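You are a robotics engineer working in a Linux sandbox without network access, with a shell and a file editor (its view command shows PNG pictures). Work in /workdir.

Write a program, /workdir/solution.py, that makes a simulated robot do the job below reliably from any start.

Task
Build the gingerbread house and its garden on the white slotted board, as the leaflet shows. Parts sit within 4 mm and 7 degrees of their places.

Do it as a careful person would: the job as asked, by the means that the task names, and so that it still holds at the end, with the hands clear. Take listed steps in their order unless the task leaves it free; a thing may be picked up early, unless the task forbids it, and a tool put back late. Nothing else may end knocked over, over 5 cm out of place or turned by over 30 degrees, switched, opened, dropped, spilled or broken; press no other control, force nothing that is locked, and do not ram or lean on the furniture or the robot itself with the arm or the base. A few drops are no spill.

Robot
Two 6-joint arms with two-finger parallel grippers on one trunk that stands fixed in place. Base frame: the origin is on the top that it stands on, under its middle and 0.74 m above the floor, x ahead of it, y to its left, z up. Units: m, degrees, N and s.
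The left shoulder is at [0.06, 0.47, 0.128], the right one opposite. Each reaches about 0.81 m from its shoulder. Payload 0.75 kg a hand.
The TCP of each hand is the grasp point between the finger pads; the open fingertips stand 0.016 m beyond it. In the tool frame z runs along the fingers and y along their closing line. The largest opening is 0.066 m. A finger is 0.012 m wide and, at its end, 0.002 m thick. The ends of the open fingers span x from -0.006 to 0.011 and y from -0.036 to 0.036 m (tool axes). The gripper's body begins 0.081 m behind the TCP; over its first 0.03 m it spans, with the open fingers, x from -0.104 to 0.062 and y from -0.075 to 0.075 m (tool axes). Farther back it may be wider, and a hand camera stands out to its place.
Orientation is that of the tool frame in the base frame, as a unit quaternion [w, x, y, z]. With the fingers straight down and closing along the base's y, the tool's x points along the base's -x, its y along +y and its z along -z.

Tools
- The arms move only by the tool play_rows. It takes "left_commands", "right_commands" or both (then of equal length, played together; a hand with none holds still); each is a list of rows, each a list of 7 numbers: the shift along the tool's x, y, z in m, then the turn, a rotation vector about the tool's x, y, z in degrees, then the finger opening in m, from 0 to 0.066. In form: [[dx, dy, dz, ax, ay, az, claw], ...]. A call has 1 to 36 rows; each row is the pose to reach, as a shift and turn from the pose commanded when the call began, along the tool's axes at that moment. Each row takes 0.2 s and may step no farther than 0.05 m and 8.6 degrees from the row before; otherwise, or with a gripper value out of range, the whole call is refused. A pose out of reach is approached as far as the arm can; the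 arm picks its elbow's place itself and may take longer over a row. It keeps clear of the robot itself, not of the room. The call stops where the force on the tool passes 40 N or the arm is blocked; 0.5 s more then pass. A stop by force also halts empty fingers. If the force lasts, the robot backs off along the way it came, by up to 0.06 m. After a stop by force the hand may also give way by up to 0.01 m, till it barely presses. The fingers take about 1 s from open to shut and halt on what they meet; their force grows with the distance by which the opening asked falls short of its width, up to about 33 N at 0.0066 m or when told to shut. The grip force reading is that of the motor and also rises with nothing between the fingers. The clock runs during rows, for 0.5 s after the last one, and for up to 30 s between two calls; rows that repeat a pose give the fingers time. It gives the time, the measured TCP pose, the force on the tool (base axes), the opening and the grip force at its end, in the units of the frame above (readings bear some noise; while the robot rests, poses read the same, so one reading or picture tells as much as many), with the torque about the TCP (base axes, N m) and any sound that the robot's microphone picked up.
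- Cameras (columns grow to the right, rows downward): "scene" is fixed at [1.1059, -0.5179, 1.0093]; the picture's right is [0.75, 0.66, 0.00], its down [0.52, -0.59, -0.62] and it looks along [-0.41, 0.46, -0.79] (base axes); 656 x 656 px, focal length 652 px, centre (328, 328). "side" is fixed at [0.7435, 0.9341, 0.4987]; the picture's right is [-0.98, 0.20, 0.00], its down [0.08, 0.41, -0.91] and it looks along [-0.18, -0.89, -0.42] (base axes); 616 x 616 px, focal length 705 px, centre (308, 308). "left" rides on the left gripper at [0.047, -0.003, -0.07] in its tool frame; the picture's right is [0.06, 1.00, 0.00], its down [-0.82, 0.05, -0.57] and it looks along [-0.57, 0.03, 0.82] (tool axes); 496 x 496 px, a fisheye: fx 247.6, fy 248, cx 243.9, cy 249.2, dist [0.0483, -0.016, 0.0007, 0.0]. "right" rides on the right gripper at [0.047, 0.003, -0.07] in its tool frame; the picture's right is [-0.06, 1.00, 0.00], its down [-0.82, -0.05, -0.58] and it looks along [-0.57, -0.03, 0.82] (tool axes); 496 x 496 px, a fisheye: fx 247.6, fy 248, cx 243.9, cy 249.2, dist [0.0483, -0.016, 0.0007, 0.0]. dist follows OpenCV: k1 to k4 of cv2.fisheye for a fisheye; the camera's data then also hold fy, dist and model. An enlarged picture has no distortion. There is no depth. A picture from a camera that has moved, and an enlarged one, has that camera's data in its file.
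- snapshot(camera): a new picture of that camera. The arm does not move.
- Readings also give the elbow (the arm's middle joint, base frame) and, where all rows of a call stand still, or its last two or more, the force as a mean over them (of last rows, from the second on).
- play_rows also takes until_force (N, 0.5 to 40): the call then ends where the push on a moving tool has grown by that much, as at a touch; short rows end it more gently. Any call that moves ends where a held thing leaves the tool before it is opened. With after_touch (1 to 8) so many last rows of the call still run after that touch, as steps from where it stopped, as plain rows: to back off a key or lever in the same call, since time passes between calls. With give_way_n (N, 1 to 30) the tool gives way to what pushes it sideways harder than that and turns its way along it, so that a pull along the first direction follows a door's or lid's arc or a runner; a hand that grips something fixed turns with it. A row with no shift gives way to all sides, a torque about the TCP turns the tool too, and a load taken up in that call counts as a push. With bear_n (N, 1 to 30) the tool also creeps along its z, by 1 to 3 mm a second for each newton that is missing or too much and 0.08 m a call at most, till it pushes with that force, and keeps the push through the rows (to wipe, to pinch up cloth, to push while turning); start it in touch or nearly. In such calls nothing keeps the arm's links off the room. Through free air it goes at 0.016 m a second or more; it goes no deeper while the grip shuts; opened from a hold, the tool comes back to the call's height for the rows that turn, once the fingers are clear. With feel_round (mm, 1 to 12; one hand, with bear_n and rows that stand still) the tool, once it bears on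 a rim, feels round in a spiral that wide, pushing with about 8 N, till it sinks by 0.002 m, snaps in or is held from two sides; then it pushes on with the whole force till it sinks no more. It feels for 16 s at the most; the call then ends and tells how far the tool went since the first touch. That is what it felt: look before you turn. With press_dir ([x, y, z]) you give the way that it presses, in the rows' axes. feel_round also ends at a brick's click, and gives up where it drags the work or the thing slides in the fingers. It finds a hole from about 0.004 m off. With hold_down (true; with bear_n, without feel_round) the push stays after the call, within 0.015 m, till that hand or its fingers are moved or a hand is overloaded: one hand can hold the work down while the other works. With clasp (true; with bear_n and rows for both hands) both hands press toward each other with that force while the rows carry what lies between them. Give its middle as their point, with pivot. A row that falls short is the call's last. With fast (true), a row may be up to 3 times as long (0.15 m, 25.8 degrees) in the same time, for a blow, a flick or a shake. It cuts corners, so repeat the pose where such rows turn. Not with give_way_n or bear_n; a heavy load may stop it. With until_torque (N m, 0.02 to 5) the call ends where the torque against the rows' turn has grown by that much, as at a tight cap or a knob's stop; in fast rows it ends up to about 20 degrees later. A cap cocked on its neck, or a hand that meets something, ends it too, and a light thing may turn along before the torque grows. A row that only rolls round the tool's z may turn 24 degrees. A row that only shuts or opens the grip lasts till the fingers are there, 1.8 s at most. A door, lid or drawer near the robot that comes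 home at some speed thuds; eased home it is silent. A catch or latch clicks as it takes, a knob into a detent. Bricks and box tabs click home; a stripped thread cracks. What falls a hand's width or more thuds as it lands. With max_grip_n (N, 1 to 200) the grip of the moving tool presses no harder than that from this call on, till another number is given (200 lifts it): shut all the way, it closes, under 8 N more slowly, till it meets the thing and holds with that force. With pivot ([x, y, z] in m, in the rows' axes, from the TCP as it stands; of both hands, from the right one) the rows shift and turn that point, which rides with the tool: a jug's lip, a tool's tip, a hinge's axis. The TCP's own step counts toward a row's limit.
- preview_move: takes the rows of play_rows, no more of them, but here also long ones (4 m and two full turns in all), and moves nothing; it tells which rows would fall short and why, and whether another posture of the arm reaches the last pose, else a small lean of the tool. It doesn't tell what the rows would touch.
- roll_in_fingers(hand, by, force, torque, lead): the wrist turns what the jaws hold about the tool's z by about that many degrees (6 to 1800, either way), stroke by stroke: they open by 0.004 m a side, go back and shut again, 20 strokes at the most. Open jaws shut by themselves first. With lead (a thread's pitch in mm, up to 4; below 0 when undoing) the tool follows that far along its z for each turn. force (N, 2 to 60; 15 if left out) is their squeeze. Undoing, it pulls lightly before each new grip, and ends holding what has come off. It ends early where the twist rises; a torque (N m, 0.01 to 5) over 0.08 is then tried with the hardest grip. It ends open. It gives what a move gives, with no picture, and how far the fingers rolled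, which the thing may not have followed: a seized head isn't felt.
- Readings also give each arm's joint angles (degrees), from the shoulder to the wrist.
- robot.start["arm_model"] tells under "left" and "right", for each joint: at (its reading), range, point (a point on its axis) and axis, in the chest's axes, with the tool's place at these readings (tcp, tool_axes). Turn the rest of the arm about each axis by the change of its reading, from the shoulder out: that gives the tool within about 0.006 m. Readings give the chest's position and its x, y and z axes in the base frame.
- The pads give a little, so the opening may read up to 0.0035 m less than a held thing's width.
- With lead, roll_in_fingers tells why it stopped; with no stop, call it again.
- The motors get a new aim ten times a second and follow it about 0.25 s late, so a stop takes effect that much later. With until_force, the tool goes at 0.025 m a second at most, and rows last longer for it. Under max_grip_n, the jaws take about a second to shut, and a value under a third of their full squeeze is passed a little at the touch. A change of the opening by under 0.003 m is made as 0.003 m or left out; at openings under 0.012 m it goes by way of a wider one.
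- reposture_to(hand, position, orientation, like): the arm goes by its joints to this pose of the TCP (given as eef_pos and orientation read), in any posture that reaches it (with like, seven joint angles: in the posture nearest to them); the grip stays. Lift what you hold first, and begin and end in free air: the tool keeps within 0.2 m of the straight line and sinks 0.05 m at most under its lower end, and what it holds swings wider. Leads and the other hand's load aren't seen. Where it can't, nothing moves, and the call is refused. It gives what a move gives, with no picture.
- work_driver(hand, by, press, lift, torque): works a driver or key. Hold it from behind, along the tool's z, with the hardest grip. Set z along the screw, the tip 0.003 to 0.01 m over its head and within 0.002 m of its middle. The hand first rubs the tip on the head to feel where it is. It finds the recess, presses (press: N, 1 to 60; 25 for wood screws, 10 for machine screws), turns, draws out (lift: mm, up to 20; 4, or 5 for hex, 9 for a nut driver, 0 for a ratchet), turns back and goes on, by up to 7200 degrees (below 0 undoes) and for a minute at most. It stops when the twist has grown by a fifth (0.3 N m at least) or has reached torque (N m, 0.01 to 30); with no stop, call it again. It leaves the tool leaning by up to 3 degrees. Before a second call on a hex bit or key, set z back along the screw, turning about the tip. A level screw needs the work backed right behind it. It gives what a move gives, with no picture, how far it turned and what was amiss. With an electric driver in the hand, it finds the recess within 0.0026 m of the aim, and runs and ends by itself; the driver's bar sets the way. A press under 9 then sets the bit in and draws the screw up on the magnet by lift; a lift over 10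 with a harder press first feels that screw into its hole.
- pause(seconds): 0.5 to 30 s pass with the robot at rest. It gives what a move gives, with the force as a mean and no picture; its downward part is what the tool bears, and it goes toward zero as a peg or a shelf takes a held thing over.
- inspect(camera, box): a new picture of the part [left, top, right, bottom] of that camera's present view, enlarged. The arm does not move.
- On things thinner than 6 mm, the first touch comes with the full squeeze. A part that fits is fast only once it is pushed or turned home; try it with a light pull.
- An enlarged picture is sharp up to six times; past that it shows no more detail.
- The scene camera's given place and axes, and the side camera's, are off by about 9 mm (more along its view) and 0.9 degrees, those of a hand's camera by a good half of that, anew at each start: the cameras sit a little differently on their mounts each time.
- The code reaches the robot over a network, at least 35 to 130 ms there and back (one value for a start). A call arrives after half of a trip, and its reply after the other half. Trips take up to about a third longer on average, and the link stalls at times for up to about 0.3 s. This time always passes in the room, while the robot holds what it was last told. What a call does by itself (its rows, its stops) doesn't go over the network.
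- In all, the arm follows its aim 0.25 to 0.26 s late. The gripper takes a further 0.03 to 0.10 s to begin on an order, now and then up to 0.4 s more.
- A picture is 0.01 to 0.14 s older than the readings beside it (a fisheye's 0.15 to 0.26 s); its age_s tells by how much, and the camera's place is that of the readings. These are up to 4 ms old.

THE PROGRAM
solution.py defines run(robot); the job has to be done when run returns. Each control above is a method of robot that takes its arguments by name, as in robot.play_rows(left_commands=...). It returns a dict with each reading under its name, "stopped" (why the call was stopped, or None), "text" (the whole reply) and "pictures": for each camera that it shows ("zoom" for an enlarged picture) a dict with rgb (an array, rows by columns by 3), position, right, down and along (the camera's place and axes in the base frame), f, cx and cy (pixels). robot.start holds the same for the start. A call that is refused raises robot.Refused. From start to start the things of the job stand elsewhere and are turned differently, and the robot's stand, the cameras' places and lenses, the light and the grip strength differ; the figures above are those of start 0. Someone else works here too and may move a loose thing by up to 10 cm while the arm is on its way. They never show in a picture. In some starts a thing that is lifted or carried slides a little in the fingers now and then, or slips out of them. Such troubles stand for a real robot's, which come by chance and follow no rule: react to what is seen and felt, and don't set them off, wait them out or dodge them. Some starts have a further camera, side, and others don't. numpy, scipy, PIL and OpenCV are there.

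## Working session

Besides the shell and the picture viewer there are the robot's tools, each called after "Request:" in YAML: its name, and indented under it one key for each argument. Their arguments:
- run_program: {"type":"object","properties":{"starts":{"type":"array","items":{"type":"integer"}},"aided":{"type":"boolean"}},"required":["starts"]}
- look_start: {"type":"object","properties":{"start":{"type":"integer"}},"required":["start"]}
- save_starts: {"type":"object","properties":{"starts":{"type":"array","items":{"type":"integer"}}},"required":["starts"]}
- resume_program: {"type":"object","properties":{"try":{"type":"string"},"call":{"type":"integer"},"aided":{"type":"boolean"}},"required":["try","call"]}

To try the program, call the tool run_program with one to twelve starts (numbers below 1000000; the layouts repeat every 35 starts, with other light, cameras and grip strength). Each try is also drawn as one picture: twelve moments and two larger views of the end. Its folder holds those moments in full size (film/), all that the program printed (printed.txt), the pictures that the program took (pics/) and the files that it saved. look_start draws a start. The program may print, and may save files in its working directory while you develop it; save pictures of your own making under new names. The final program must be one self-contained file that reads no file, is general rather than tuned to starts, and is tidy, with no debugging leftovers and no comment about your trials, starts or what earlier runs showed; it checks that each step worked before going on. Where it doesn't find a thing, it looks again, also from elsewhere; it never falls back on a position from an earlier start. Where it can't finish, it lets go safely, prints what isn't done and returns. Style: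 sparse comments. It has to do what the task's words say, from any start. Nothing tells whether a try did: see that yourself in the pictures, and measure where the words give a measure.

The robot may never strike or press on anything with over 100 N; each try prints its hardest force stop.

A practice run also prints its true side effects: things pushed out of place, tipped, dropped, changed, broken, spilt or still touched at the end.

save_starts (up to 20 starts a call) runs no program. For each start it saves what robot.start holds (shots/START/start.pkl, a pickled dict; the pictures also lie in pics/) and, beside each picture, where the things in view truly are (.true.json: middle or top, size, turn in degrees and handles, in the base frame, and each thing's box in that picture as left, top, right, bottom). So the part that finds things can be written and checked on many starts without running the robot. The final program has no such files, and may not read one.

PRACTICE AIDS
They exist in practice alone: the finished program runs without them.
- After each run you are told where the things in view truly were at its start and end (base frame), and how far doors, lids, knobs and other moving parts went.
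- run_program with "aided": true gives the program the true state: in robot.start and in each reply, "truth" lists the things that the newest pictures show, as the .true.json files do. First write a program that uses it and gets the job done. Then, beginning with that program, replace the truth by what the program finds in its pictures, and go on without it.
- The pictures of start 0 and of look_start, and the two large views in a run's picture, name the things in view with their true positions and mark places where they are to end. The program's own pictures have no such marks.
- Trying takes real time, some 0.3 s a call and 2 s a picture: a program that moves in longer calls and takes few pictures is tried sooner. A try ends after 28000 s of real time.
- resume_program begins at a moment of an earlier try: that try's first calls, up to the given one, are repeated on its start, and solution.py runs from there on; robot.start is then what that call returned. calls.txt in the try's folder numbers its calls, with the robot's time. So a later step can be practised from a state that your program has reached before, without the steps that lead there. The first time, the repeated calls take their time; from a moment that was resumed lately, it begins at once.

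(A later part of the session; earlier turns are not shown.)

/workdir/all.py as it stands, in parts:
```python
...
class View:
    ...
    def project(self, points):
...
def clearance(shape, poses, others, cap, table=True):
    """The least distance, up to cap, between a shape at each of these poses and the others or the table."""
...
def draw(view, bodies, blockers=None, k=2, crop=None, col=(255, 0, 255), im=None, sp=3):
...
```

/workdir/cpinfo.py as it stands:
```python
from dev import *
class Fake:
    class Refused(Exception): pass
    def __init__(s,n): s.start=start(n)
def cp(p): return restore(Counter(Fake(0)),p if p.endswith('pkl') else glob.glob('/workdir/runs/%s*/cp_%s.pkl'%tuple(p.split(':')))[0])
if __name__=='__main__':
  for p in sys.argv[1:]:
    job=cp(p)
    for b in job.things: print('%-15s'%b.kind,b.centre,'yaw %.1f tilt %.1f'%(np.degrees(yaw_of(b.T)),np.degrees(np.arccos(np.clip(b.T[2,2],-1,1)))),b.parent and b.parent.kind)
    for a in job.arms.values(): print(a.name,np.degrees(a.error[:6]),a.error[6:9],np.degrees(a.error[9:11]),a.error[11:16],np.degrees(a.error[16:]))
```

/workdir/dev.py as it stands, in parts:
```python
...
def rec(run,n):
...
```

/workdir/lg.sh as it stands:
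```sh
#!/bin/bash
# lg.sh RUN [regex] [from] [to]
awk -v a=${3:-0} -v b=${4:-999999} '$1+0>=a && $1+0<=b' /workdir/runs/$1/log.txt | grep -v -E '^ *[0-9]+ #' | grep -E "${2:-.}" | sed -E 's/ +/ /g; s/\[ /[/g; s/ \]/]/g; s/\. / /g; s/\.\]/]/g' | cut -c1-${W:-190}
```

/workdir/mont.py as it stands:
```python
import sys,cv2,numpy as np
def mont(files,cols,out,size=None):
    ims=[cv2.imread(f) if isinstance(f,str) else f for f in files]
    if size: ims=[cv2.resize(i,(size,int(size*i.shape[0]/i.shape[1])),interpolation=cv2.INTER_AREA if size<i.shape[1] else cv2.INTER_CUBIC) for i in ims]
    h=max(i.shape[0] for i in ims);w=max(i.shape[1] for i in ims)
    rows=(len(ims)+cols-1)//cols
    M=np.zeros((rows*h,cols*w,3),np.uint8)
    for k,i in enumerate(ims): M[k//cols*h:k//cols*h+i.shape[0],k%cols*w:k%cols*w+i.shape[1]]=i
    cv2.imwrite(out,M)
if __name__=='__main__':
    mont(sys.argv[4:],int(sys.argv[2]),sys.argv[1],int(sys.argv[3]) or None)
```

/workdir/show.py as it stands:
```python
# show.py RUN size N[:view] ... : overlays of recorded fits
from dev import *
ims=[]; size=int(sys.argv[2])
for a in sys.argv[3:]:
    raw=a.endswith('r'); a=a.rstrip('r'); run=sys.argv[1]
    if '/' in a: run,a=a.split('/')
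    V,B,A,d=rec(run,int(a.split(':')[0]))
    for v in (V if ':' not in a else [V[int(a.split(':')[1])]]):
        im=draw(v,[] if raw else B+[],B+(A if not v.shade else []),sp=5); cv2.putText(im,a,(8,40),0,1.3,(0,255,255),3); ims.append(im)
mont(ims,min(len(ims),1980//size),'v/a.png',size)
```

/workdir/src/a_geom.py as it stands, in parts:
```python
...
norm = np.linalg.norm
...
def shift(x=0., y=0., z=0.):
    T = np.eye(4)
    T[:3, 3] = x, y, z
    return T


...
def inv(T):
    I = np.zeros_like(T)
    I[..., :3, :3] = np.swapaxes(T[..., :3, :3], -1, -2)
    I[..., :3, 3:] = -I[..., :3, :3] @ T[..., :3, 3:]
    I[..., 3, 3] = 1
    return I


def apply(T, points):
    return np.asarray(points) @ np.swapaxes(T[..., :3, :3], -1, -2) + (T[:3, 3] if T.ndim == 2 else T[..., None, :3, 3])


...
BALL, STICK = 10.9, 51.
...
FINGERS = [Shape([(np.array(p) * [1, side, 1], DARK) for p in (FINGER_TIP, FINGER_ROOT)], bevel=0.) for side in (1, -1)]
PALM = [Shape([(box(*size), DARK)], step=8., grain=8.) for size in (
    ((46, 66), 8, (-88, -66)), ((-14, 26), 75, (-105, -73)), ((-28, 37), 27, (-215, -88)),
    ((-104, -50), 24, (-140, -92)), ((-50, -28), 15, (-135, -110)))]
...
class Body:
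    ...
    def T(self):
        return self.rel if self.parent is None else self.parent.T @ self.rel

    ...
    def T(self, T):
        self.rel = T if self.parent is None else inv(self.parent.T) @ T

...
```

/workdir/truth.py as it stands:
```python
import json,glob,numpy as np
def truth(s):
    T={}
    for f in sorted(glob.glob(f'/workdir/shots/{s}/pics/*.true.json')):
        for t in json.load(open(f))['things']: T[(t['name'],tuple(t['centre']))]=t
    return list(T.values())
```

```bash
cd /workdir; for s in 6 8 13 14; do echo == $s; W=230 ./lg.sh 017_start$s 'TROUBLE|UNBUILT|RESULT|bench|CHECKPOINT (survey|house|garden|built)|audit'; done
```

```text
== 6
 119 CHECKPOINT survey call 30 cpu 29 robot t 67.90
 125 bench right 3.00 [451.1 -190 0 0 0 89.3]
 146 bench left 6.64 [480 250 0 0 0 89.3]
 416 CHECKPOINT house call 116 cpu 67 robot t 259.90
 473 RESULT wall [-0.1 -0.5 -0.6 -0.1 0.2 0.1] 0
 537 RESULT wall [-1 -0 -1 -0.1 0 0] 0
 592 RESULT gable [-0.5 -0.9 -0.7 -0.3 0.8 -0.1] 0
 639 RESULT gable [0.1 -0.1 -1 0.1 -0.3 -0.1] 0
 692 RESULT door [0.7 -0.2 -3.3 0.6 -0.1 0.2] 0
 741 RESULT roof [-0.2 1 0.2 0 0.1 -0.1] 0
 781 RESULT roof [0.4 1 -0.1 -0.8 0.1 0.2] 0
 823 RESULT ridge [-0.6 -0.7 -2.6 -1.3 1.1 0.3] 0
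 865 RESULT chimney [-2.1 0.2 5.9 0.1 -0.4 0.1] 0
 878 TROUBLE slide Interrupted('the blue lollipop cannot be brought to its place') call 280 at ['slide', 'stow', 'fetch']
 890 TROUBLE slide Interrupted('the blue lollipop cannot be brought to its place') call 284 at ['slide', 'stow', 'fetch']
 901 TROUBLE slide Interrupted('the blue lollipop cannot be brought to its place') call 288 at ['slide', 'stow', 'fetch']
 self.persist(self.slide, board, self.benches[left], 15)
== 8
 122 CHECKPOINT survey call 30 cpu 26 robot t 71.90
 131 bench right 3.12 [425 -170 0 0 0 89.2]
 141 bench left 2.80 [425 190 0 0 0 89.2]
 172 TROUBLE slide Missing(<<run_path>.Body object at 0x7f2790747450>) blue lollipop call 37 at ['slide', 'stow', 'fetch', 'pick']
 224 TROUBLE slide Missing(<<run_path>.Body object at 0x7f2790747450>) blue lollipop call 55 at ['slide', 'stow', 'fetch', 'pick']
 287 TROUBLE slide Interrupted('stopped in row 6 (left hand): the held thing left the tool; the commanded pose is now the measured one') call 73 at ['slide', 'stow', 'fit_in', 'sink_in', 'hover', 'travel', 'follow', 'send']
 self.make_room(left, garden, self.benches[left])
== 13
 141 CHECKPOINT survey call 30 cpu 32 robot t 77.60
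 144 bench right 3.41 [440 -170 0 -0 -0 -175.9]
 149 bench left 2.79 [430 130 0 -0 -0 -175.9]
 324 CHECKPOINT house call 87 cpu 51 robot t 199.10
 376 RESULT wall [0.8 -0.4 -0.8 -0.1 -0.2 -0.3] 0
 426 RESULT wall [0.5 -0.5 -0.9 -0.2 0.1 -0.4] 0
 492 RESULT gable [-0.7 -0.5 -0.7 0 0.8 -0] 0
 588 RESULT gable [0.2 0.8 -0.7 0.1 -0.1 0.2] 1
 652 RESULT door [0.2 -0.7 -0.8 0 -1 -0.3] 0
 706 RESULT roof [-2.1 0.9 -0.6 0.7 -0.1 0.1] 0
 753 RESULT roof [1.2 0.8 -0.6 0.1 -0.5 -0.1] 0
 796 RESULT ridge [-0.6 0.1 -2.8 0.7 1.3 -0.1] 0
 852 RESULT chimney [-0.2 -2.1 5.3 0 -0.3 -0.2] 1
 862 audit fence 0.17 61 0.11
1041 RESULT red lollipop [6.7 1 1.4 1.3 -3.3 -0.5] 1
1095 RESULT green lollipop [2.3 -0.4 0 -1.2 0.2 -0.2] 0
1146 CHECKPOINT garden call 359 cpu 127 robot t 756.30
1207 RESULT notched tree [-0.4 0.7 1 0.5 0.3 0] 0
1265 RESULT pointed tree [-0 0.4 -0.7 0.1 -0.1 -0.1] 0
1323 RESULT snowman [-0.8 -2 1.3 -0.9 0.2 -0.9] 0
1409 RESULT man [1.8 0.8 0.9 2.4 -1.5 1.1] 1
1472 RESULT blue lollipop [-2.2 -1.6 -2.5 -2.9 3.4 -0.1] 1
1498 TROUBLE step Missing(<<run_path>.Body object at 0x7fe0d686f750>) blue lollipop call 460 at ['step', 'fetch', 'pick']
1511 audit green lollipop 0.33 98 0.35
1550 TROUBLE step Missing(<<run_path>.Body object at 0x7fe0d686f750>) blue lollipop call 478 at ['step', 'fetch', 'pick']
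1560 audit green lollipop 0.34 98 0.35
1587 TROUBLE step Missing(<<run_path>.Body object at 0x7fe0d686f750>) blue lollipop call 496 at ['step', 'fetch', 'pick']
== 14
 112 CHECKPOINT survey call 30 cpu 25 robot t 68.40
 114 bench right 2.91 [445.7 -110 0 -0 -0 -91.9]
 130 bench left 3.55 [454.9 190 0 -0 -0 -91.9]
 225 RESULT red lollipop [-0.5 0 -2 -2.8 2 0.4] 1
1019 CHECKPOINT house call 288 cpu 209 robot t 689.00
1070 RESULT wall [0.5 0.8 -1.3 0.8 -0.2 0.7] 0
1104 RESULT wall [-0.9 -1.4 -0.4 -0.9 0.2 -0.1] 0
1141 RESULT gable [-0.7 -0.1 -0.1 -0.4 0.5 -0.5] 0
1182 RESULT gable [-0.7 -1.1 -1.1 -0.4 1 -0.3] 0
1235 RESULT door [-0.5 0.5 -1.2 -0.7 0.5 -0.1] 0
1282 RESULT roof [-0.4 0.8 -0.6 -0.4 -1.2 0.1] 0
1282 TROUBLE step Interrupted('no roof is to be found') call 392 at ['step']
1292 audit red lollipop 0.17 49 0.15
1292 audit chimney 0.28 95 0.54
1400 TROUBLE step Interrupted('the roof cannot be brought to its place') call 427 at ['step', 'fetch']
1406 audit chimney 0.31 96 0.54
1406 TROUBLE step Interrupted('the roof cannot be brought to its place') call 431 at ['step', 'fetch']
```

```bash
cd /workdir && W=210 ./lg.sh 017_start14 'PUSH|at edge|pushed|find|FETCH' 0 520
```

```text
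 58 find blue lollipop 1.37 [467.5 366.4 5.1 -0.9 0.1 78.7]
 62 find red lollipop 1.35 [436.8 479.4 25 -106.5 66.5 83.8]
 63 find green lollipop 1.30 [452 293.4 4.8 -0.2 -0.1 78.3]
 87 find roof 1.27 [611 -393.5 12.5 6.4 -10.1 74.9]
 90 find roof 1.35 [607.8 -193.9 15.5 0.2 0 -25.8]
 94 find chimney 1.19 [514.8 -303.8 15.3 -1 5.5 96.1]
 130 FETCH red lollipop 6.78 [1.67 0.45 50] tilt 60.00
 226 PUSH garden rack [492.7 361.7 0 0 0 -11.7] to [465 476.3 0 0 0 -3.5] 1.65 ('left', array([66., -120]), array([22.9, -27.6, -174]), array([-6.87, 117.66]))
 245 at edge 7.00 [-2 1.19 -2.35] [-1.9, 1.2, 2.4]
 256 pushed [-6.87 117.66] [-7.2 116.84 -1.58] [7.7, -8.1, -3.2]
 266 PUSH garden rack [494.4 468.9 0 0 0 -0.3] to [465 476.3 0 0 0 -3.5] 1.37 ('left', array([110., -48]), array([0., 0., 90]), array([-30.25, 0.18]))
 280 at edge 7.00 [0.23 0.04 1.05] [3.3, -0.3, 1.8]
 284 pushed [-30.25 0.18] [-30.23 -2.05 1.5] [16.8, -1.0, -0.6]
 291 PUSH house rack [494.5 -256.2 0 0 0 4] to [465 -416.3 0 0 0 1.2] 1.84 ('right', array([40.5, 140]), array([17.9, -14.9, -2.4]), array([-22.77, -161.14]))
 311 at edge 4.63 [-2.32 -0.95 -0.09] [-4.6, -2.7, 4.3]
 322 pushed [-22.77 -161.14] [-25.95 -151.21 1.7] [6.4, 14.3, -0.9]
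 345 find roof 0.49 [726.2 -430.2 27.6 97.3 -97.1 -38.2]
 362 find roof 0.17 [502 -3.9 46.4 2.6 -164.7 -71.6]
 382 find roof 0.14 [474.3 -40.8 53.1 5.5 -156.5 -66.7]
 409 find roof 0.38 [611 -393.5 12.2 6 -10.4 74]
 429 find roof 0.69 [725.2 -437.6 25.8 99 -99.7 -43.6]
 453 find roof 0.55 [610.8 -393.5 12.3 5.7 -11.7 74.3]
 463 PUSH house rack [485.3 -406.8 0 0 0 2.8] to [465 -416.3 0 0 0 1.2] 2.59 ('right', array([135., -28]), array([0., 0., 90]), array([-20.49, -9.02]))
 474 at edge 7.00 [-0.3 -0.74 0.19] [0.8, -0.5, 6.3]
 478 pushed [-20.49 -9.02] [-18.4 -10.44 2.84] [18.7, 4.0, -1.5]
 501 find roof 0.50 [725.8 -442.5 27.2 98.1 -98.2 -39.8]
 518 find roof 0.17 [488.4 -3.6 47.3 2.8 -164.6 -69.5]
```

View /workdir/runs/017_start14/film.png

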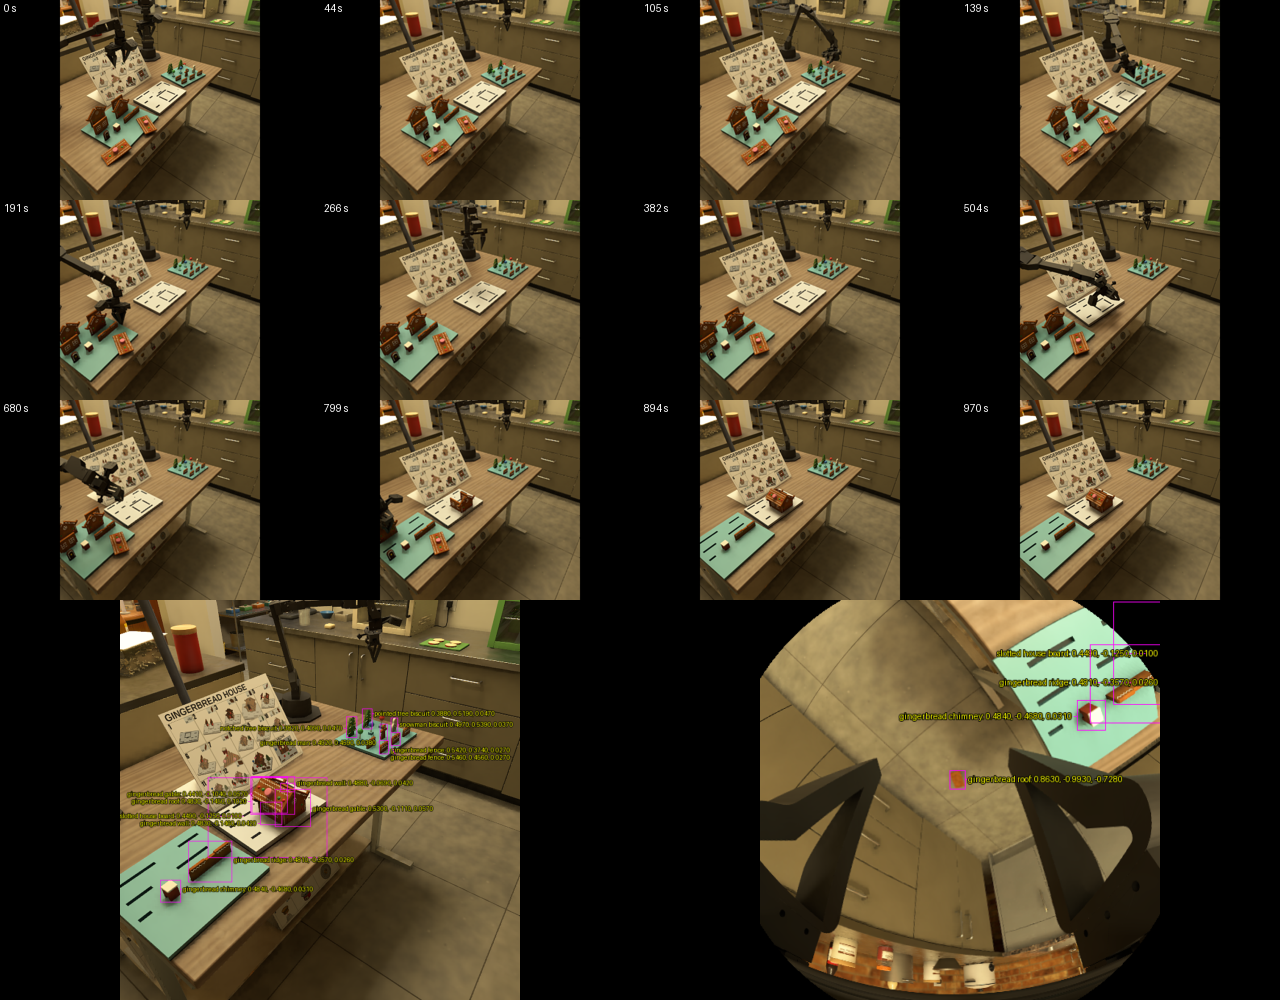

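```bash
cd /workdir && W=200 ./lg.sh 017_start6 'PUSH|find|FETCH|detour' 0 420; ./lg.sh 017_start6 'FETCH|detour' 866 900; python3 cpinfo.py 017_start6:trouble280 | grep -E 'lolli|board|rack|leaf'; echo; W=200 ./lg.sh 017_start8 . 50 300
```

```text
 62 find blue lollipop 1.28 [499.9 195.1 26 42.9 104.1 -48.5]
 67 find red lollipop 0.85 [543.3 362.5 4.7 -2.8 0.7 82.4]
 68 find green lollipop 1.30 [521.1 215.1 5.1 0.1 -0.3 81.7]
 96 find roof 1.39 [642.9 -417.1 16 -0.1 0.1 30.2]
 99 find roof 1.36 [626.5 -198.6 15.4 -0.1 0.3 -178.7]
 102 find chimney 1.17 [544.8 -355 14.9 -1.2 -0.4 -89.6]
 146 PUSH garden rack [558 285.1 0 0 0 -8.2] to [465 534.3 0 0 0 -2.5] 3.21 ('left', array([66., -120]), array([-34.8, -14.5, 4.6]), array([-36.16, 127.96]))
 208 find blue lollipop 1.41 [508.6 209 3 42.9 73.1 -57.7]
 215 PUSH garden rack [558.4 401.1 0 0 0 2] to [465 534.3 0 0 0 -2.5] 5.14 ('left', array([66., -120]), array([22.9, -27.6, -174]), array([-78.87, 142.26]))
 250 PUSH garden rack [526 539 0 0 0 10.1] to [465 534.3 0 0 0 -2.5] 3.27 ('left', array([110., -48]), array([23.5, 0 , 178.5]), array([-65.14, -26.45]))
 283 PUSH house rack [528.5 -306.6 0 0 0 -0.7] to [465 -494.3 0 0 0 -0.2] 10.44 ('right', array([27., 140]), array([14.1, -14.1, 89.2]), array([-53.64, -190.7]))
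 319 PUSH house rack [493.1 -483.4 -0 0 0 6.7] to [465 -494.3 0 0 0 -0.2] 2.98 ('right', array([135., -28]), array([-11.8, 11.8, -89.4]), array([-28.86, -19.24]))
 346 PUSH board [533 -9.7 0 0 0 89.2] to [451.1 -190 0 0 0 89.3] 2.14 ('left', array([135., -60]), array([-44.9, -26.5, 167.4]), array([-83.06, -179.71]))
 382 PUSH board [487.7 -184.4 0 0 0 84.3] to [451.1 -190 0 0 0 89.3] 1.78 ('right', array([67.5, -100]), array([-17.9, 14.9, -2.4]), array([-42.32, 4.2]))
 417 FETCH wall 0.00 [0 0 51] tilt 0.00
 878 detour inf inf
 878 FETCH blue lollipop inf [-0.35 0 49.03] tilt 10.00
 890 detour inf inf
 890 FETCH blue lollipop inf [-0.35 0 49.03] tilt 10.00
garden rack     [471.03 533.42  13.75] yaw -0.9 tilt 0.0 None
notched tree    [390.16 479.71  46.75] yaw 89.1 tilt 0.0 garden rack
pointed tree    [391.92 589.69  46.  ] yaw 89.1 tilt 0.0 garden rack
fence           [497.72 450.98  26.5 ] yaw 89.1 tilt 0.0 garden rack
man             [499.03 532.97  38.1 ] yaw 89.1 tilt 0.0 garden rack
snowman         [500.31 612.96  37.  ] yaw 89.1 tilt 0.0 garden rack
fence           [551.71 450.12  26.5 ] yaw 89.1 tilt 0.0 garden rack
fence           [553.02 532.11  26.5 ] yaw 89.1 tilt 0.0 garden rack
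fence           [554.34 614.1   26.5 ] yaw 89.1 tilt 0.0 garden rack
house rack      [ 469.26 -490.65    9.75] yaw 3.4 tilt 0.0 None
wall            [ 421.52 -246.74   42.  ] yaw 179.5 tilt 0.0 board
wall            [ 422.16 -168.74   42.  ] yaw 179.5 tilt 0.0 board
gable           [ 376.84 -207.37   57.5 ] yaw 89.5 tilt 0.0 board
gable           [ 466.84 -208.12   57.5 ] yaw 89.5 tilt 0.0 board
door            [ 479.54 -208.22   35.  ] yaw 89.5 tilt 0.0 board
ridge           [ 421.84 -207.74  113.  ] yaw 179.5 tilt 0.0 board
board           [ 457.   -188.03   12.75] yaw 89.5 tilt 0.0 None
leaflet         [227.81 -45.2  131.  ] yaw -15.5 tilt 0.0 None
red lollipop    [446.71 609.2   35.24] yaw 89.7 tilt 2.7 garden rack
green lollipop  [444.16 458.89  35.64] yaw 89.0 tilt 0.3 garden rack
roof            [ 421.52 -245.75  102.03] yaw -0.5 tilt 40.0 board
roof            [ 422.15 -169.74  102.03] yaw 179.5 tilt 40.0 board
chimney         [ 421.84 -207.74  137.5 ] yaw 179.5 tilt 0.0 board
blue lollipop   [521.11 181.59   8.16] yaw -91.1 tilt 80.3 None

 56 observe h share 0.81 679 | tool 0.00/0 [-4.3 5.1 4.7 5.4 3.5 -0.4] rec 3
 63 observe h share 0.86 726 | tool 0.00/0 [-17.4 -8.6 4.5 -0.1 0.3 0.6] rec 4
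 67 find blue lollipop 1.20 [610.5 486.3 0.8 85.8 45.9 -108.8]
 70 find red lollipop 1.34 [504.5 367.2 25.4 -75 83.5 42.6]
 70 find green lollipop 1.38 [464 198.9 4.4 -1.1 -1 89.9]
 70 seek ['roof', 'roof', 'chimney'] rec 5
 86 observe h share 0.91 579 | tool 0.00/0 [12.3 1.7 -0.8 4.3 0.4 -0.4] rec 6
 94 observe h share 0.73 689 rec 7
 99 find roof 1.30 [586.8 -458.3 14.9 0.1 -0.3 -172.4]
 103 find roof 1.27 [563.5 -241.7 14.6 0.1 -0.8 -137.9]
 106 find chimney 1.11 [476.4 -389.9 15.1 3.2 -7.1 -169.4]
 106 seek [] rec 8
 122 CHECKPOINT survey call 30 cpu 26 robot t 71.90
 131 bench right 3.12 [425 -170 0 0 0 89.2]
 141 bench left 2.80 [425 190 0 0 0 89.2]
 142 FETCH blue lollipop 4.54 [1.67 0.45 50] tilt 60.00
 165 observe h share 0.72 332 wider 1 3 | tool 0.00/0 [-1.6 1.6 1.9 -0.5 0.1 -0.1] | blue lollipop 0.45/77 [-2.6 1.5 -0.3 2 4.3 0] rec 9
 169 gripped 0.00 26.00 [2.2 0.4 -0.6 0.1 0.3 -0.2]
 172 TROUBLE slide Missing(<<run_path>.Body object at 0x7f2790747450>) blue lollipop call 37 at ['slide', 'stow', 'fetch', 'pick']
 172 CHECKPOINT trouble37 call 37 cpu 44 robot t 103.80
 180 observe s share 0.75 979 rec 10
 184 observe ssss share 0.90 4923 rec 11
 190 observe h share 0.83 264 rec 12
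 196 observe h share 0.57 288 rec 13
 202 find blue lollipop 1.31 [603.9 406.6 2 -106.3 27 131.1]
 202 seek [] rec 14
 209 FETCH blue lollipop 4.53 [1.73 -0 50] tilt 60.00
 216 observe h share 0.80 320 | blue lollipop 0.81/74 [-0.3 -1.9 0.8 -2.1 2.7 -0.9] rec 15
 220 gripped 0.00 25.40 [3 -1.7 0.5 0.2 0.6 0.3]
 224 TROUBLE slide Missing(<<run_path>.Body object at 0x7f2790747450>) blue lollipop call 55 at ['slide', 'stow', 'fetch', 'pick']
 224 CHECKPOINT trouble55 call 55 cpu 52 robot t 140.50
 232 observe s share 0.74 978 rec 16
 236 observe ssss share 0.89 4925 rec 17
 242 observe h share 0.74 450 rec 18
 250 observe h share 0.91 324 rec 19
 255 find blue lollipop 1.27 [606.5 422 2.4 -114.6 19.5 137.2]
 255 seek [] rec 20
 262 FETCH blue lollipop 4.72 [1.82 -0.49 50.32] tilt 70.00
 275 observe h share 0.90 365 | blue lollipop 0.94/76 [-0.9 0.3 0.5 0.9 4.8 0.9] rec 21
 279 gripped 17.40 32.50 [0.9 1.6 -1.4 -0.1 0.4 -0.3]
 287 STOPPED t: 177.7
 287 TROUBLE slide Interrupted('stopped in row 6 (left hand): the held thing left the tool; the commanded pose is now the measured one') call 73 at ['slide', 'stow', 'fit_in', 'sink_in', 'hover', 'tra
 287 CHECKPOINT trouble73 call 73 cpu 58 robot t 177.70
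 287 Traceback (most recent call last):
```

```bash
cd /workdir && W=200 ./lg.sh 017_start13 . 1323 1520; W=200 ./lg.sh 017_start13 . 855 1100
```

```text
1323 observe h share 0.74 537 | snowman 0.73/52 [-2.9 1.7 -0.3 -0.5 0.8 -0.9] rec 89
1323 RESULT snowman [-0.8 -2 1.3 -0.9 0.2 -0.9] 0
1323 CHECKPOINT step11 call 413 cpu 137 robot t 876.20
1324 FETCH man 1.42 [-6 0 45.2] tilt 30.00
1332 observe h share 0.79 390 | man 0.89/68 [0.1 -0 0 0.1 0 -0] rec 90
1337 gripped 7.00 33.20 [0.8 -0.6 0.6 0.2 -0.1 0]
1357 observe hs share 0.73 1751 wider 5 2 | man 0.75/69 [9 2 -9.4 0 0.1 -0.4] rec 91
1371 observe hs share 0.75 1884 | man 0.67/98 [1.3 0.1 -2.3 -0.1 3.8 0.1] rec 92
1377 above [4.78 4.05 2] -1 1
1388 swept [-1.01 1.12 -9.66] [1.5, -0.5, 4.3]
1399 pressed [1.46 -2.23 -11.86] [-4.1, 4.1, 13.3]
1409 observe h share 0.77 791 | man 0.71/56 [-0.1 3.3 -1.8 3 -0.4 1.7] rec 93
1409 RESULT man [1.8 0.8 0.9 2.4 -1.5 1.1] 1
1409 CHECKPOINT step12 call 433 cpu 143 robot t 918.60
1409 FETCH blue lollipop 8.59 [1.33 0.77 49.71] tilt 50.00
1418 observe h share 0.87 115 | blue lollipop 0.89/53 [1.1 1 -2.6 -0 -0.7 0.2] rec 94
1422 gripped 17.70 32.80 [-1.7 -3.3 -1.8 0.3 -0.4 0]
1439 observe hs share 0.79 1517 | blue lollipop 0.74/115 [3.4 8.8 -0.1 9.7 -2.7 -1.2] rec 95
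1449 observe hs share 0.79 1496 | blue lollipop 0.70/112 [0.2 -0 0 0.6 -1.4 -1.9] rec 96
1455 above [0 0] [-0.35 -0.3 20.17] [-0 0 0.1]
1459 touched [0.37 0.03 11.41] [1.3, 0.4, 3.9]
1464 pressed [0.89 1.36 0.64] [-0.3, 2.9, 9.9]
1472 observe h share 0.83 559 | blue lollipop 0.88/38 [-3.1 -3.2 -3.3 -3.5 3.8 -0.1] rec 97
1472 RESULT blue lollipop [-2.2 -1.6 -2.5 -2.9 3.4 -0.1] 1
1474 FETCH blue lollipop 2.87 [-1.24 -0.33 49.47] tilt 40.00
1487 observe h share 0.71 400 | blue lollipop 0.75/57 [-3.2 1.1 2.5 3.2 -0.5 0.3] rec 98
1492 gripped 16.80 32.50 [0.3 -0.7 1.2 0.1 0 0]
1498 TROUBLE step Missing(<<run_path>.Body object at 0x7fe0d686f750>) blue lollipop call 460 at ['step', 'fetch', 'pick']
1498 CHECKPOINT trouble460 call 460 cpu 150 robot t 969.40
1505 observe s share 0.75 800 rec 99
1511 observe ssss share 0.82 3831 rec 100
1511 audit green lollipop 0.33 98 0.35
1516 observe h share 0.75 562 rec 101
 857 observe s share 0.79 888 rec 52
 862 observe ssss share 0.83 4180 rec 53
 862 audit fence 0.17 61 0.11
 866 observe h share 0.75 398 rec 54
 870 observe h share 0.68 482 rec 55
 875 find fence 0.73 [560.7 385 11.6 -11 -7.2 90.1]
 875 seek ['fence'] rec 56
 881 observe h share 0.81 374 rec 57
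 887 find fence 0.61 [560.2 385.4 12.6 7.3 -10 -89]
 887 seek ['fence'] rec 58
 894 observe h share 0.80 363 rec 59
 902 find fence 0.60 [559.3 384.7 12.2 3.9 -2.3 -90.1]
 902 seek ['fence'] rec 60
 910 observe h share 0.85 540 rec 61
 914 observe h share 0.63 463 rec 62
 919 find fence 0.58 [560.3 385.9 13.9 -10.8 -15.5 91]
 919 seek ['fence'] rec 63
 927 observe h share 0.93 630 rec 64
 932 observe h share 0.88 626 rec 65
 936 find fence 0.27 [133.5 499.1 6.5 0.2 -11.5 30.2]
 936 seek ['fence'] rec 66
 947 observe h share 0.77 700 rec 67
 952 observe h share 0.83 683 rec 68
 957 find fence 1.23 [235.1 -46.8 27.7 -11.5 -15.4 -49]
 957 seek [] rec 69
 967 FETCH red lollipop 5.80 [1.97 -0 50.65] tilt 80.00
 979 observe h share 0.96 110 | red lollipop 0.94/80 [0.6 -0.3 1.7 -1.3 5.4 0] rec 70
 984 gripped 18.20 32.60 [2.9 -7.5 -11.4 0.5 0.6 -0.5]
1011 observe hs share 0.74 1588 | red lollipop 0.56/174 [-4.9 5.1 -1.8 5.5 7.2 5.2] rec 71
1020 observe hs share 0.78 1539 | red lollipop 0.79/179 [3.9 0.4 -2.3 1.1 -6 1.7] rec 72
1027 above [0 0] [-0.66 0.25 19.13] [-0.2 0 -0]
1031 touched [0.12 -0.06 12.32] [-4.1, 0.4, 5.6]
1035 pressed [5.34 -0.49 1.27] [-4.3, -5.4, 8.9]
1041 observe h share 0.79 554 | red lollipop 0.86/54 [1.2 1.7 0.1 1 -2.3 0] rec 73
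1041 RESULT red lollipop [6.7 1 1.4 1.3 -3.3 -0.5] 1
1042 FETCH green lollipop 4.78 [1.82 -0.49 50.32] tilt 70.00
1050 observe h share 0.98 186 | green lollipop 0.96/80 [1 0.3 -0.2 0.3 3.5 -0.3] rec 74
1054 gripped 18.50 33.40 [-0.2 -6.7 -10.3 0.6 0.4 0.5]
1078 observe hs share 0.77 1446 wider 5 2 | green lollipop 0.66/156 [0.1 5.4 -2 4.1 -5.9 -0.9] rec 75
1086 above [0 0] [0.07 0.21 18.58] [-0.1 0 0]
1088 touched [0.28 0.36 10.12] [1.1, -1.9, 2.0]
1090 pressed [1.08 -0.13 -0.48] [-2.4, -1.7, 8.3]
1095 observe h share 0.84 477 | green lollipop 0.93/54 [1.2 -0.3 0.3 -0.7 0.5 -0] rec 76
1095 RESULT green lollipop [2.3 -0.4 0 -1.2 0.2 -0.2] 0
1096 PUSH board [441.9 -168.1 0 -0 -0 -177.3] to [430 130 0 -0 -0 -175.9] 2.49 ('right', array([0., 100]), array([0., -45., 0]), array([-7.13, 148.98]))
```

```bash
cd /workdir && awk '$1>=967 && $1<=990' runs/017_start13/log.txt | grep -v '## ' | sed -E 's/ +/ /g' | cut -c1-220; awk '$1>=1042 && $1<=1058' runs/017_start13/log.txt | grep -v '## ' | sed -E 's/ +/ /g' | cut -c1-220; python3 show.py 017_start13 490 70 74 94 98; cp v/a.png v/b.png; python3 show.py 017_start8 490 9 15 21 14:2
```

```text
 967 FETCH red lollipop 5.80 [ 1.97 -0. 50.65] tilt 80.00
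 967 # route 4 2.00
 976 # follow 41 dq [-0.06 0.14 -0.14 -0.25 0.44 0.59] way [-1 1 1 -1 -1 1] dp [-1.41 -0.18 -0.44] F [1.0, -0.6, 2.1]
 977 # follow 4 dq [-0.13 0.16 -0.22 0.28 0.41 -0.24] way [ 1 1 1 1 -1 -1] dp [-0.26 0.09 -0.15] F [0.7, -0.8, 2.9]
 979 # aim 8.92 [-0.8 3.32]
 979 observe h share 0.96 110 | red lollipop 0.94/80 [ 0.6 -0.3 1.7 -1.3 5.4 0. ] rec 70
 982 # follow 7 dq [-0.08 -1.56 -0.28 0.25 1.68 -0.17] way [-1 1 1 1 -1 -1] dp [-0.42 0.64 11.85] F [-6.2, 7.1, 28.2]
 984 gripped 18.20 32.60 [ 2.9 -7.5 -11.4 0.5 0.6 -0.5]
 986 # follow 6 dq [-0.03 0.24 -0.2 0.04 0.31 -0.1 ] way [-1 -1 -1 -1 1 1] dp [-0.11 -0. -0.92] F [-0.1, 0.4, -3.7]
 986 # route 4 2.00
1042 FETCH green lollipop 4.78 [ 1.82 -0.49 50.32] tilt 70.00
1042 # route 4 2.00
1047 # follow 27 dq [-0.15 -0.11 0.25 0.21 -0.38 -0.17] way [-1 1 1 1 -1 -1] dp [-0.33 -0.28 -0.41] F [0.9, -0.6, 2.1]
1048 # follow 4 dq [ 0.1 -0.08 0.29 -0.08 -0.47 0.05] way [ 1 1 1 1 -1 -1] dp [ 0.1 0.32 -0.9 ] F [0.3, -1.7, 2.9]
1050 # aim 8.81 [1.26 0.23]
1050 observe h share 0.98 186 | green lollipop 0.96/80 [ 1. 0.3 -0.2 0.3 3.5 -0.3] rec 74
1052 # follow 6 dq [-0.19 -1.09 -0.71 -0.6 1.48 0.61] way [ 1 1 1 1 -1 -1] dp [-0.82 -2.72 10.09] F [-3.4, -0.8, 25.4]
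1054 gripped 18.50 33.40 [ -0.2 -6.7 -10.3 0.6 0.4 0.5]
1056 # follow 6 dq [ 0.03 0.39 0.04 0.22 -0.13 -0.38] way [ 1 -1 -1 -1 1 1] dp [ 0.5 0.65 -2.56] F [-0.7, 0.0, -5.2]
1056 # route 4 2.00
```

View /workdir/v/b.png

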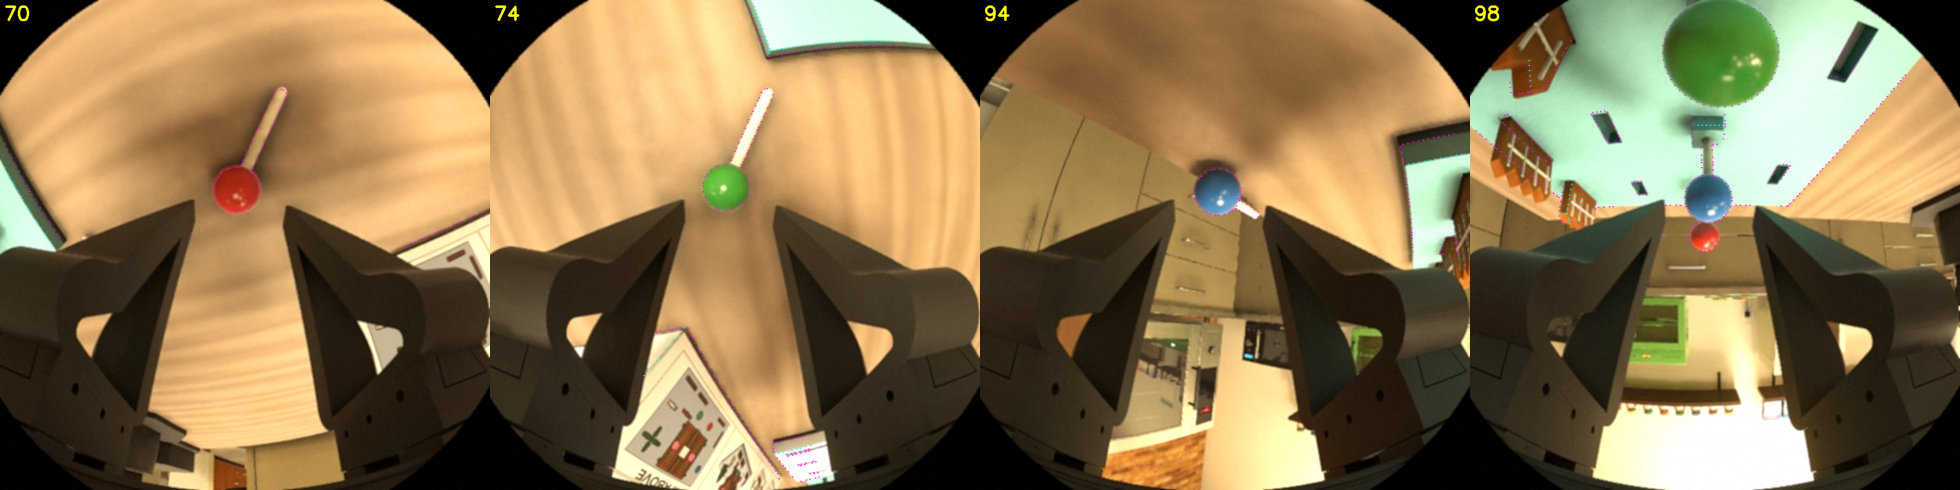

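View /workdir/v/a.png

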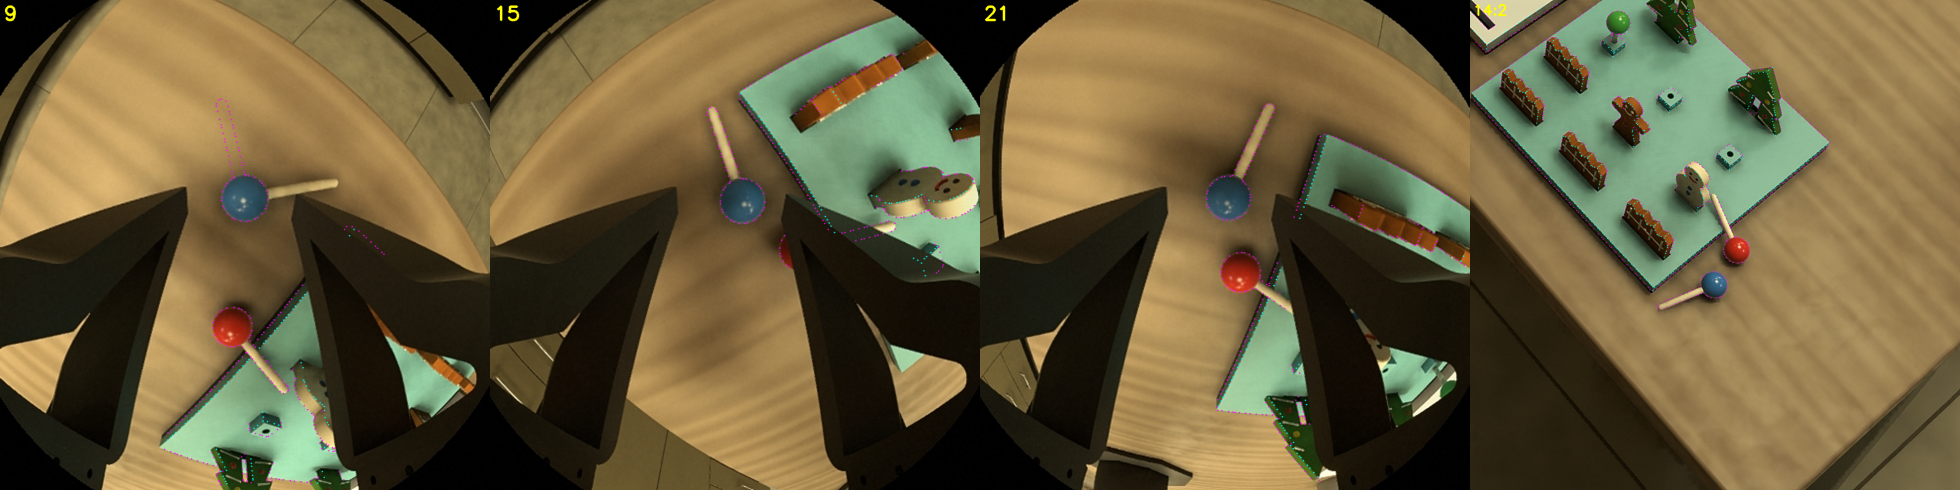

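```bash
cd /workdir && cat > t21.py <<'EOF'
from dev import *
for run,n,k in (('017_start13',70,'red lollipop'),('017_start13',74,'green lollipop'),('017_start8',15,'blue lollipop'),('017_start8',21,'blue lollipop'),('017_start13',94,'blue lollipop')):
    V,B,A,d=rec(run,n); p=[b for b in B if b.kind==k][0]; T,w,q,e=d['arms']['left']
    ball=apply(p.T,(0,0,STICK)); rel=apply(inv(T),ball); G=T@shift(z=rel[2]-10)
    print(n,'ball',ball,'tip',p.T[:3,3],'in tool',rel,'w',w,'tool z',T[:3,2],'y',T[:3,1],'q',np.degrees(q))
    for nm,sh,P in [('f',f,G@shift(y=s*w/2)) for f,s in zip(FINGERS,(1,-1))]+[('p%d'%i,s,G) for i,s in enumerate(PALM)]:
        print('   ',nm,'z %.1f'%apply(P,sh.corners)[:,2].min(),[(b.kind,round(float(c),1)) for b in B for c in clearance(sh,P[None],[b],25,False) if c<25],end='')
    print()
EOF
python3 t21.py; python3 show.py 017_start13 490 71 72
```

```text
70 ball [356.25 154.71   4.83] tip [392.61 118.96   4.03] in tool [ 1.17  0.21 46.16] w 37.0 tool z [ 0.05 -0.04 -1.  ] y [-0.41 -0.91  0.02] q [-48.2   18.02 102.63  -1.75  55.49 157.48]
    f z -0.5 [('red lollipop', 8.0)]    f z -1.1 [('red lollipop', 8.5), ('green lollipop', 23.8)]    p0 z 83.1 []    p1 z 85.7 []    p2 z 100.6 []    p3 z 100.3 []    p4 z 121.5 []
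74 ball [333.19 210.93   6.31] tip [365.72 249.9    1.37] in tool [ 3.31 -0.13 43.95] w 37.0 tool z [ 0.06  0.19 -0.98] y [ 0.94 -0.33 -0.  ] q [-51.02  16.07 106.95   8.32  62.02  54.91]
    f z 0.0 [('green lollipop', 8.6)]    f z 0.0 [('green lollipop', 8.1)]    p0 z 89.3 []    p1 z 84.1 []    p2 z 96.1 []    p3 z 84.8 []    p4 z 113.2 []
15 ball [555.76 424.03   9.35] tip [603.85 408.65   2.21] in tool [ 2.14  0.5  42.78] w 37.0 tool z [ 0.27 -0.23 -0.93] y [-0.64 -0.77  0.  ] q [  -0.74   21.98   95.35  -12.1    45.15 -131.12]
    f z 3.1 [('garden rack', 6.3), ('snowman', 23.1), ('fence', 21.2), ('red lollipop', 2.3), ('blue lollipop', 8.0)]    f z 2.9 [('blue lollipop', 8.7)]    p0 z 96.0 []    p1 z 80.8 []    p2 z 90.0 []    p3 z 66.6 []    p4 z 102.7 []
21 ball [556.04 430.64   7.43] tip [606.13 421.97   3.37] in tool [ 2.41 -1.54 45.8 ] w 37.0 tool z [ 0.2   0.06 -0.98] y [ 0.18 -0.98 -0.02] q [ -7.91  24.61  89.04  10.99  53.18 159.32]
    f z 0.9 [('garden rack', 4.8), ('snowman', 10.8), ('fence', 9.4), ('red lollipop', 17.6), ('blue lollipop', 10.1)]    f z 1.7 [('red lollipop', 22.1), ('blue lollipop', 6.7)]    p0 z 90.5 []    p1 z 83.8 [('snowman', 15.6)]    p2 z 96.6 []    p3 z 85.1 []    p4 z 113.9 []
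94 ball [667.56 255.49  10.28] tip [680.33 304.1    1.67] in tool [ 1.21  0.77 42.81] w 37.0 tool z [ 0.5   0.42 -0.76] y [-0.7   0.71 -0.07] q [-32.36  53.65  49.3   40.33  68.37 -89.43]
    f z -0.1 [('garden rack', 15.0), ('blue lollipop', 7.1)]    f z 2.8 [('blue lollipop', 8.5)]    p0 z 25.6 [('board', 24.8)]    p1 z 51.7 [('fence', 15.5)]    p2 z 59.6 []    p3 z 119.1 []    p4 z 119.2 []
```

View /workdir/v/a.png

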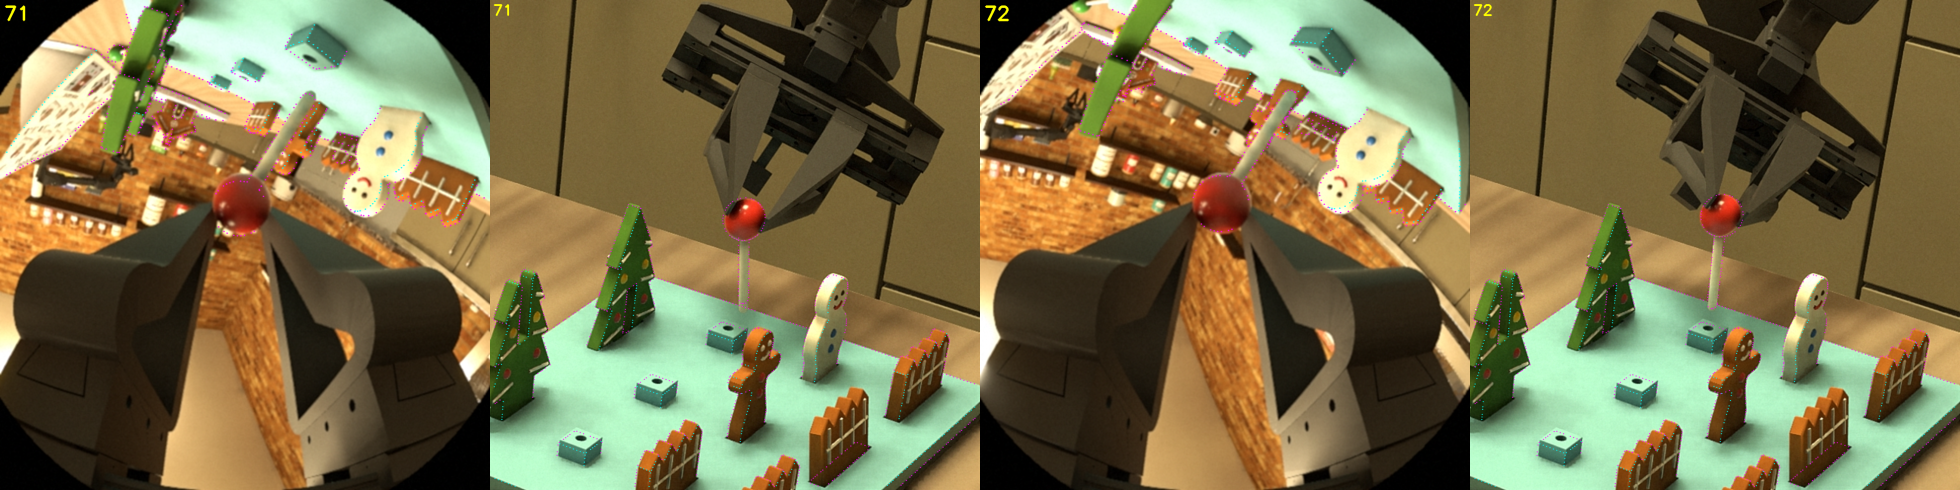

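```bash
cd /workdir && cat > t21.py <<'EOF'
from dev import *
ims=[]
for run,n,k in (('017_start13',70,'red lollipop'),('017_start13',74,'green lollipop'),('017_start8',15,'blue lollipop'),('017_start8',21,'blue lollipop'),('017_start13',94,'blue lollipop'),('017_start13',72,'red lollipop'),('017_start13',75,'green lollipop'),('017_start13',98,'blue lollipop')):
    V,B,A,d=rec(run,n); p=[b for b in B if b.kind==k][0]; v=V[0]
    ball=apply(p.T,(0,0,STICK)); u=v.project(ball).astype(int); T=d['arms']['left'][0]
    print(n,v.f,v.c,v.dist,'range',norm(ball-v.camera.T[:3,3]),'cam in tool',(inv(T)@v.camera.T)[:3,3],'ball in tool',apply(inv(T),ball))
    ims.append(draw(v,[p],B,k=6,crop=(u[0]-40,u[1]-40,u[0]+40,u[1]+40),sp=12))
mont(ims,4,'v/a.png',480)
EOF
python3 t21.py; grep -E 'calibrate' runs/017_start*/log.txt
```

```text
70 [247.6 248. ] [243.4 248.7] [ 0.05 -0.02  0.    0.  ] range 119.41830077767717 cam in tool [ 45.86  -0.69 -64.57] ball in tool [ 1.17  0.21 46.16]
74 [247.6 248. ] [243.4 248.7] [ 0.05 -0.02  0.    0.  ] range 116.56796954273037 cam in tool [ 45.86  -0.69 -64.57] ball in tool [ 3.31 -0.13 43.95]
15 [247.6 248. ] [243.4 248.7] [ 0.05 -0.02  0.    0.  ] range 120.30495810582751 cam in tool [ 52.12  -7.44 -66.36] ball in tool [ 2.14  0.5  42.78]
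21 [247.6 248. ] [243.4 248.7] [ 0.05 -0.02  0.    0.  ] range 122.825167497563 cam in tool [ 52.12  -7.44 -66.36] ball in tool [ 2.41 -1.54 45.8 ]
94 [247.6 248. ] [243.4 248.7] [ 0.05 -0.02  0.    0.  ] range 116.30966875012696 cam in tool [ 45.86  -0.69 -64.57] ball in tool [ 1.21  0.77 42.81]
72 [247.6 248. ] [243.4 248.7] [ 0.05 -0.02  0.    0.  ] range 95.99518713769463 cam in tool [ 45.86  -0.69 -64.57] ball in tool [ 5.    1.81 22.25]
75 [247.6 248. ] [243.4 248.7] [ 0.05 -0.02  0.    0.  ] range 89.29023612438158 cam in tool [ 45.86  -0.69 -64.57] ball in tool [ 7.55  1.95 16.03]
98 [247.6 248. ] [243.4 248.7] [ 0.05 -0.02  0.    0.  ] range 113.52348936963527 cam in tool [ 45.86  -0.69 -64.57] ball in tool [-0.54  1.13 39.02]
runs/017_start13/log.txt:  11  calibrate right 0.74 [ 49.31  -0.04 -69.04] [np.float64(32.807123000674004), np.float64(-32.73064718434195)]
runs/017_start13/log.txt:  14  calibrate right 0.61 [ 48.88   0.71 -68.72] [np.float64(7.281750941911961), np.float64(-7.736142228867342)]
runs/017_start13/log.txt:  28  calibrate left 0.64 [ 46.58   0.51 -64.99] [np.float64(32.88362810588743), np.float64(-32.992115256308054)]
runs/017_start13/log.txt:  31  calibrate left 0.69 [ 45.86  -0.69 -64.57] [np.float64(7.7613103324587875), np.float64(-6.98033549449536)]
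runs/017_start14/log.txt:  11  calibrate right 0.54 [ 43.87   8.81 -68.68] [np.float64(32.7695329756814), np.float64(-32.97951162782248)]
runs/017_start14/log.txt:  14  calibrate right 0.54 [ 43.13   8.52 -68.5 ] [np.float64(7.585000837081012), np.float64(-7.422192704688463)]
runs/017_start14/log.txt:  25  calibrate left 0.65 [ 47.04  -6.78 -71.39] [np.float64(32.73481256397229), np.float64(-32.549209996078154)]
runs/017_start14/log.txt:  28  calibrate left 0.62 [ 47.27  -6.38 -71.26] [np.float64(7.2026266529976715), np.float64(-7.462182607149251)]
runs/017_start6/log.txt:  12  calibrate right 0.74 [ 50.08   0.71 -71.51] [np.float64(32.884581790483345), np.float64(-32.79810954431129)]
runs/017_start6/log.txt:  15  calibrate right 0.61 [ 49.92   1.4  -71.56] [np.float64(7.836723655029466), np.float64(-8.324511737376797)]
runs/017_start6/log.txt:  23  calibrate left 0.72 [ 50.87  -1.93 -71.72] [np.float64(32.65171894449567), np.float64(-32.72238436656146)]
runs/017_start6/log.txt:  26  calibrate left 0.56 [ 50.59  -2.67 -71.49] [np.float64(8.341212922456759), np.float64(-7.823024895972784)]
runs/017_start8/log.txt:  13  calibrate right 0.78 [ 47.85  -1.05 -61.74] [np.float64(33.008540147515674), np.float64(-32.86449870463891)]
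runs/017_start8/log.txt:  16  calibrate right 0.62 [ 47.36  -0.38 -61.37] [np.float64(7.750655019501088), np.float64(-8.21914969123668)]
runs/017_start8/log.txt:  28  calibrate left 0.29 [ 44.14  -5.76 -69.3 ] [np.float64(32.953803805067295), np.float64(-32.898473280016816)]
runs/017_start8/log.txt:  31  calibrate left 0.42 [ 52.12  -7.44 -66.36] [np.float64(7.215141411506777), np.float64(-7.101034370630548)]
```

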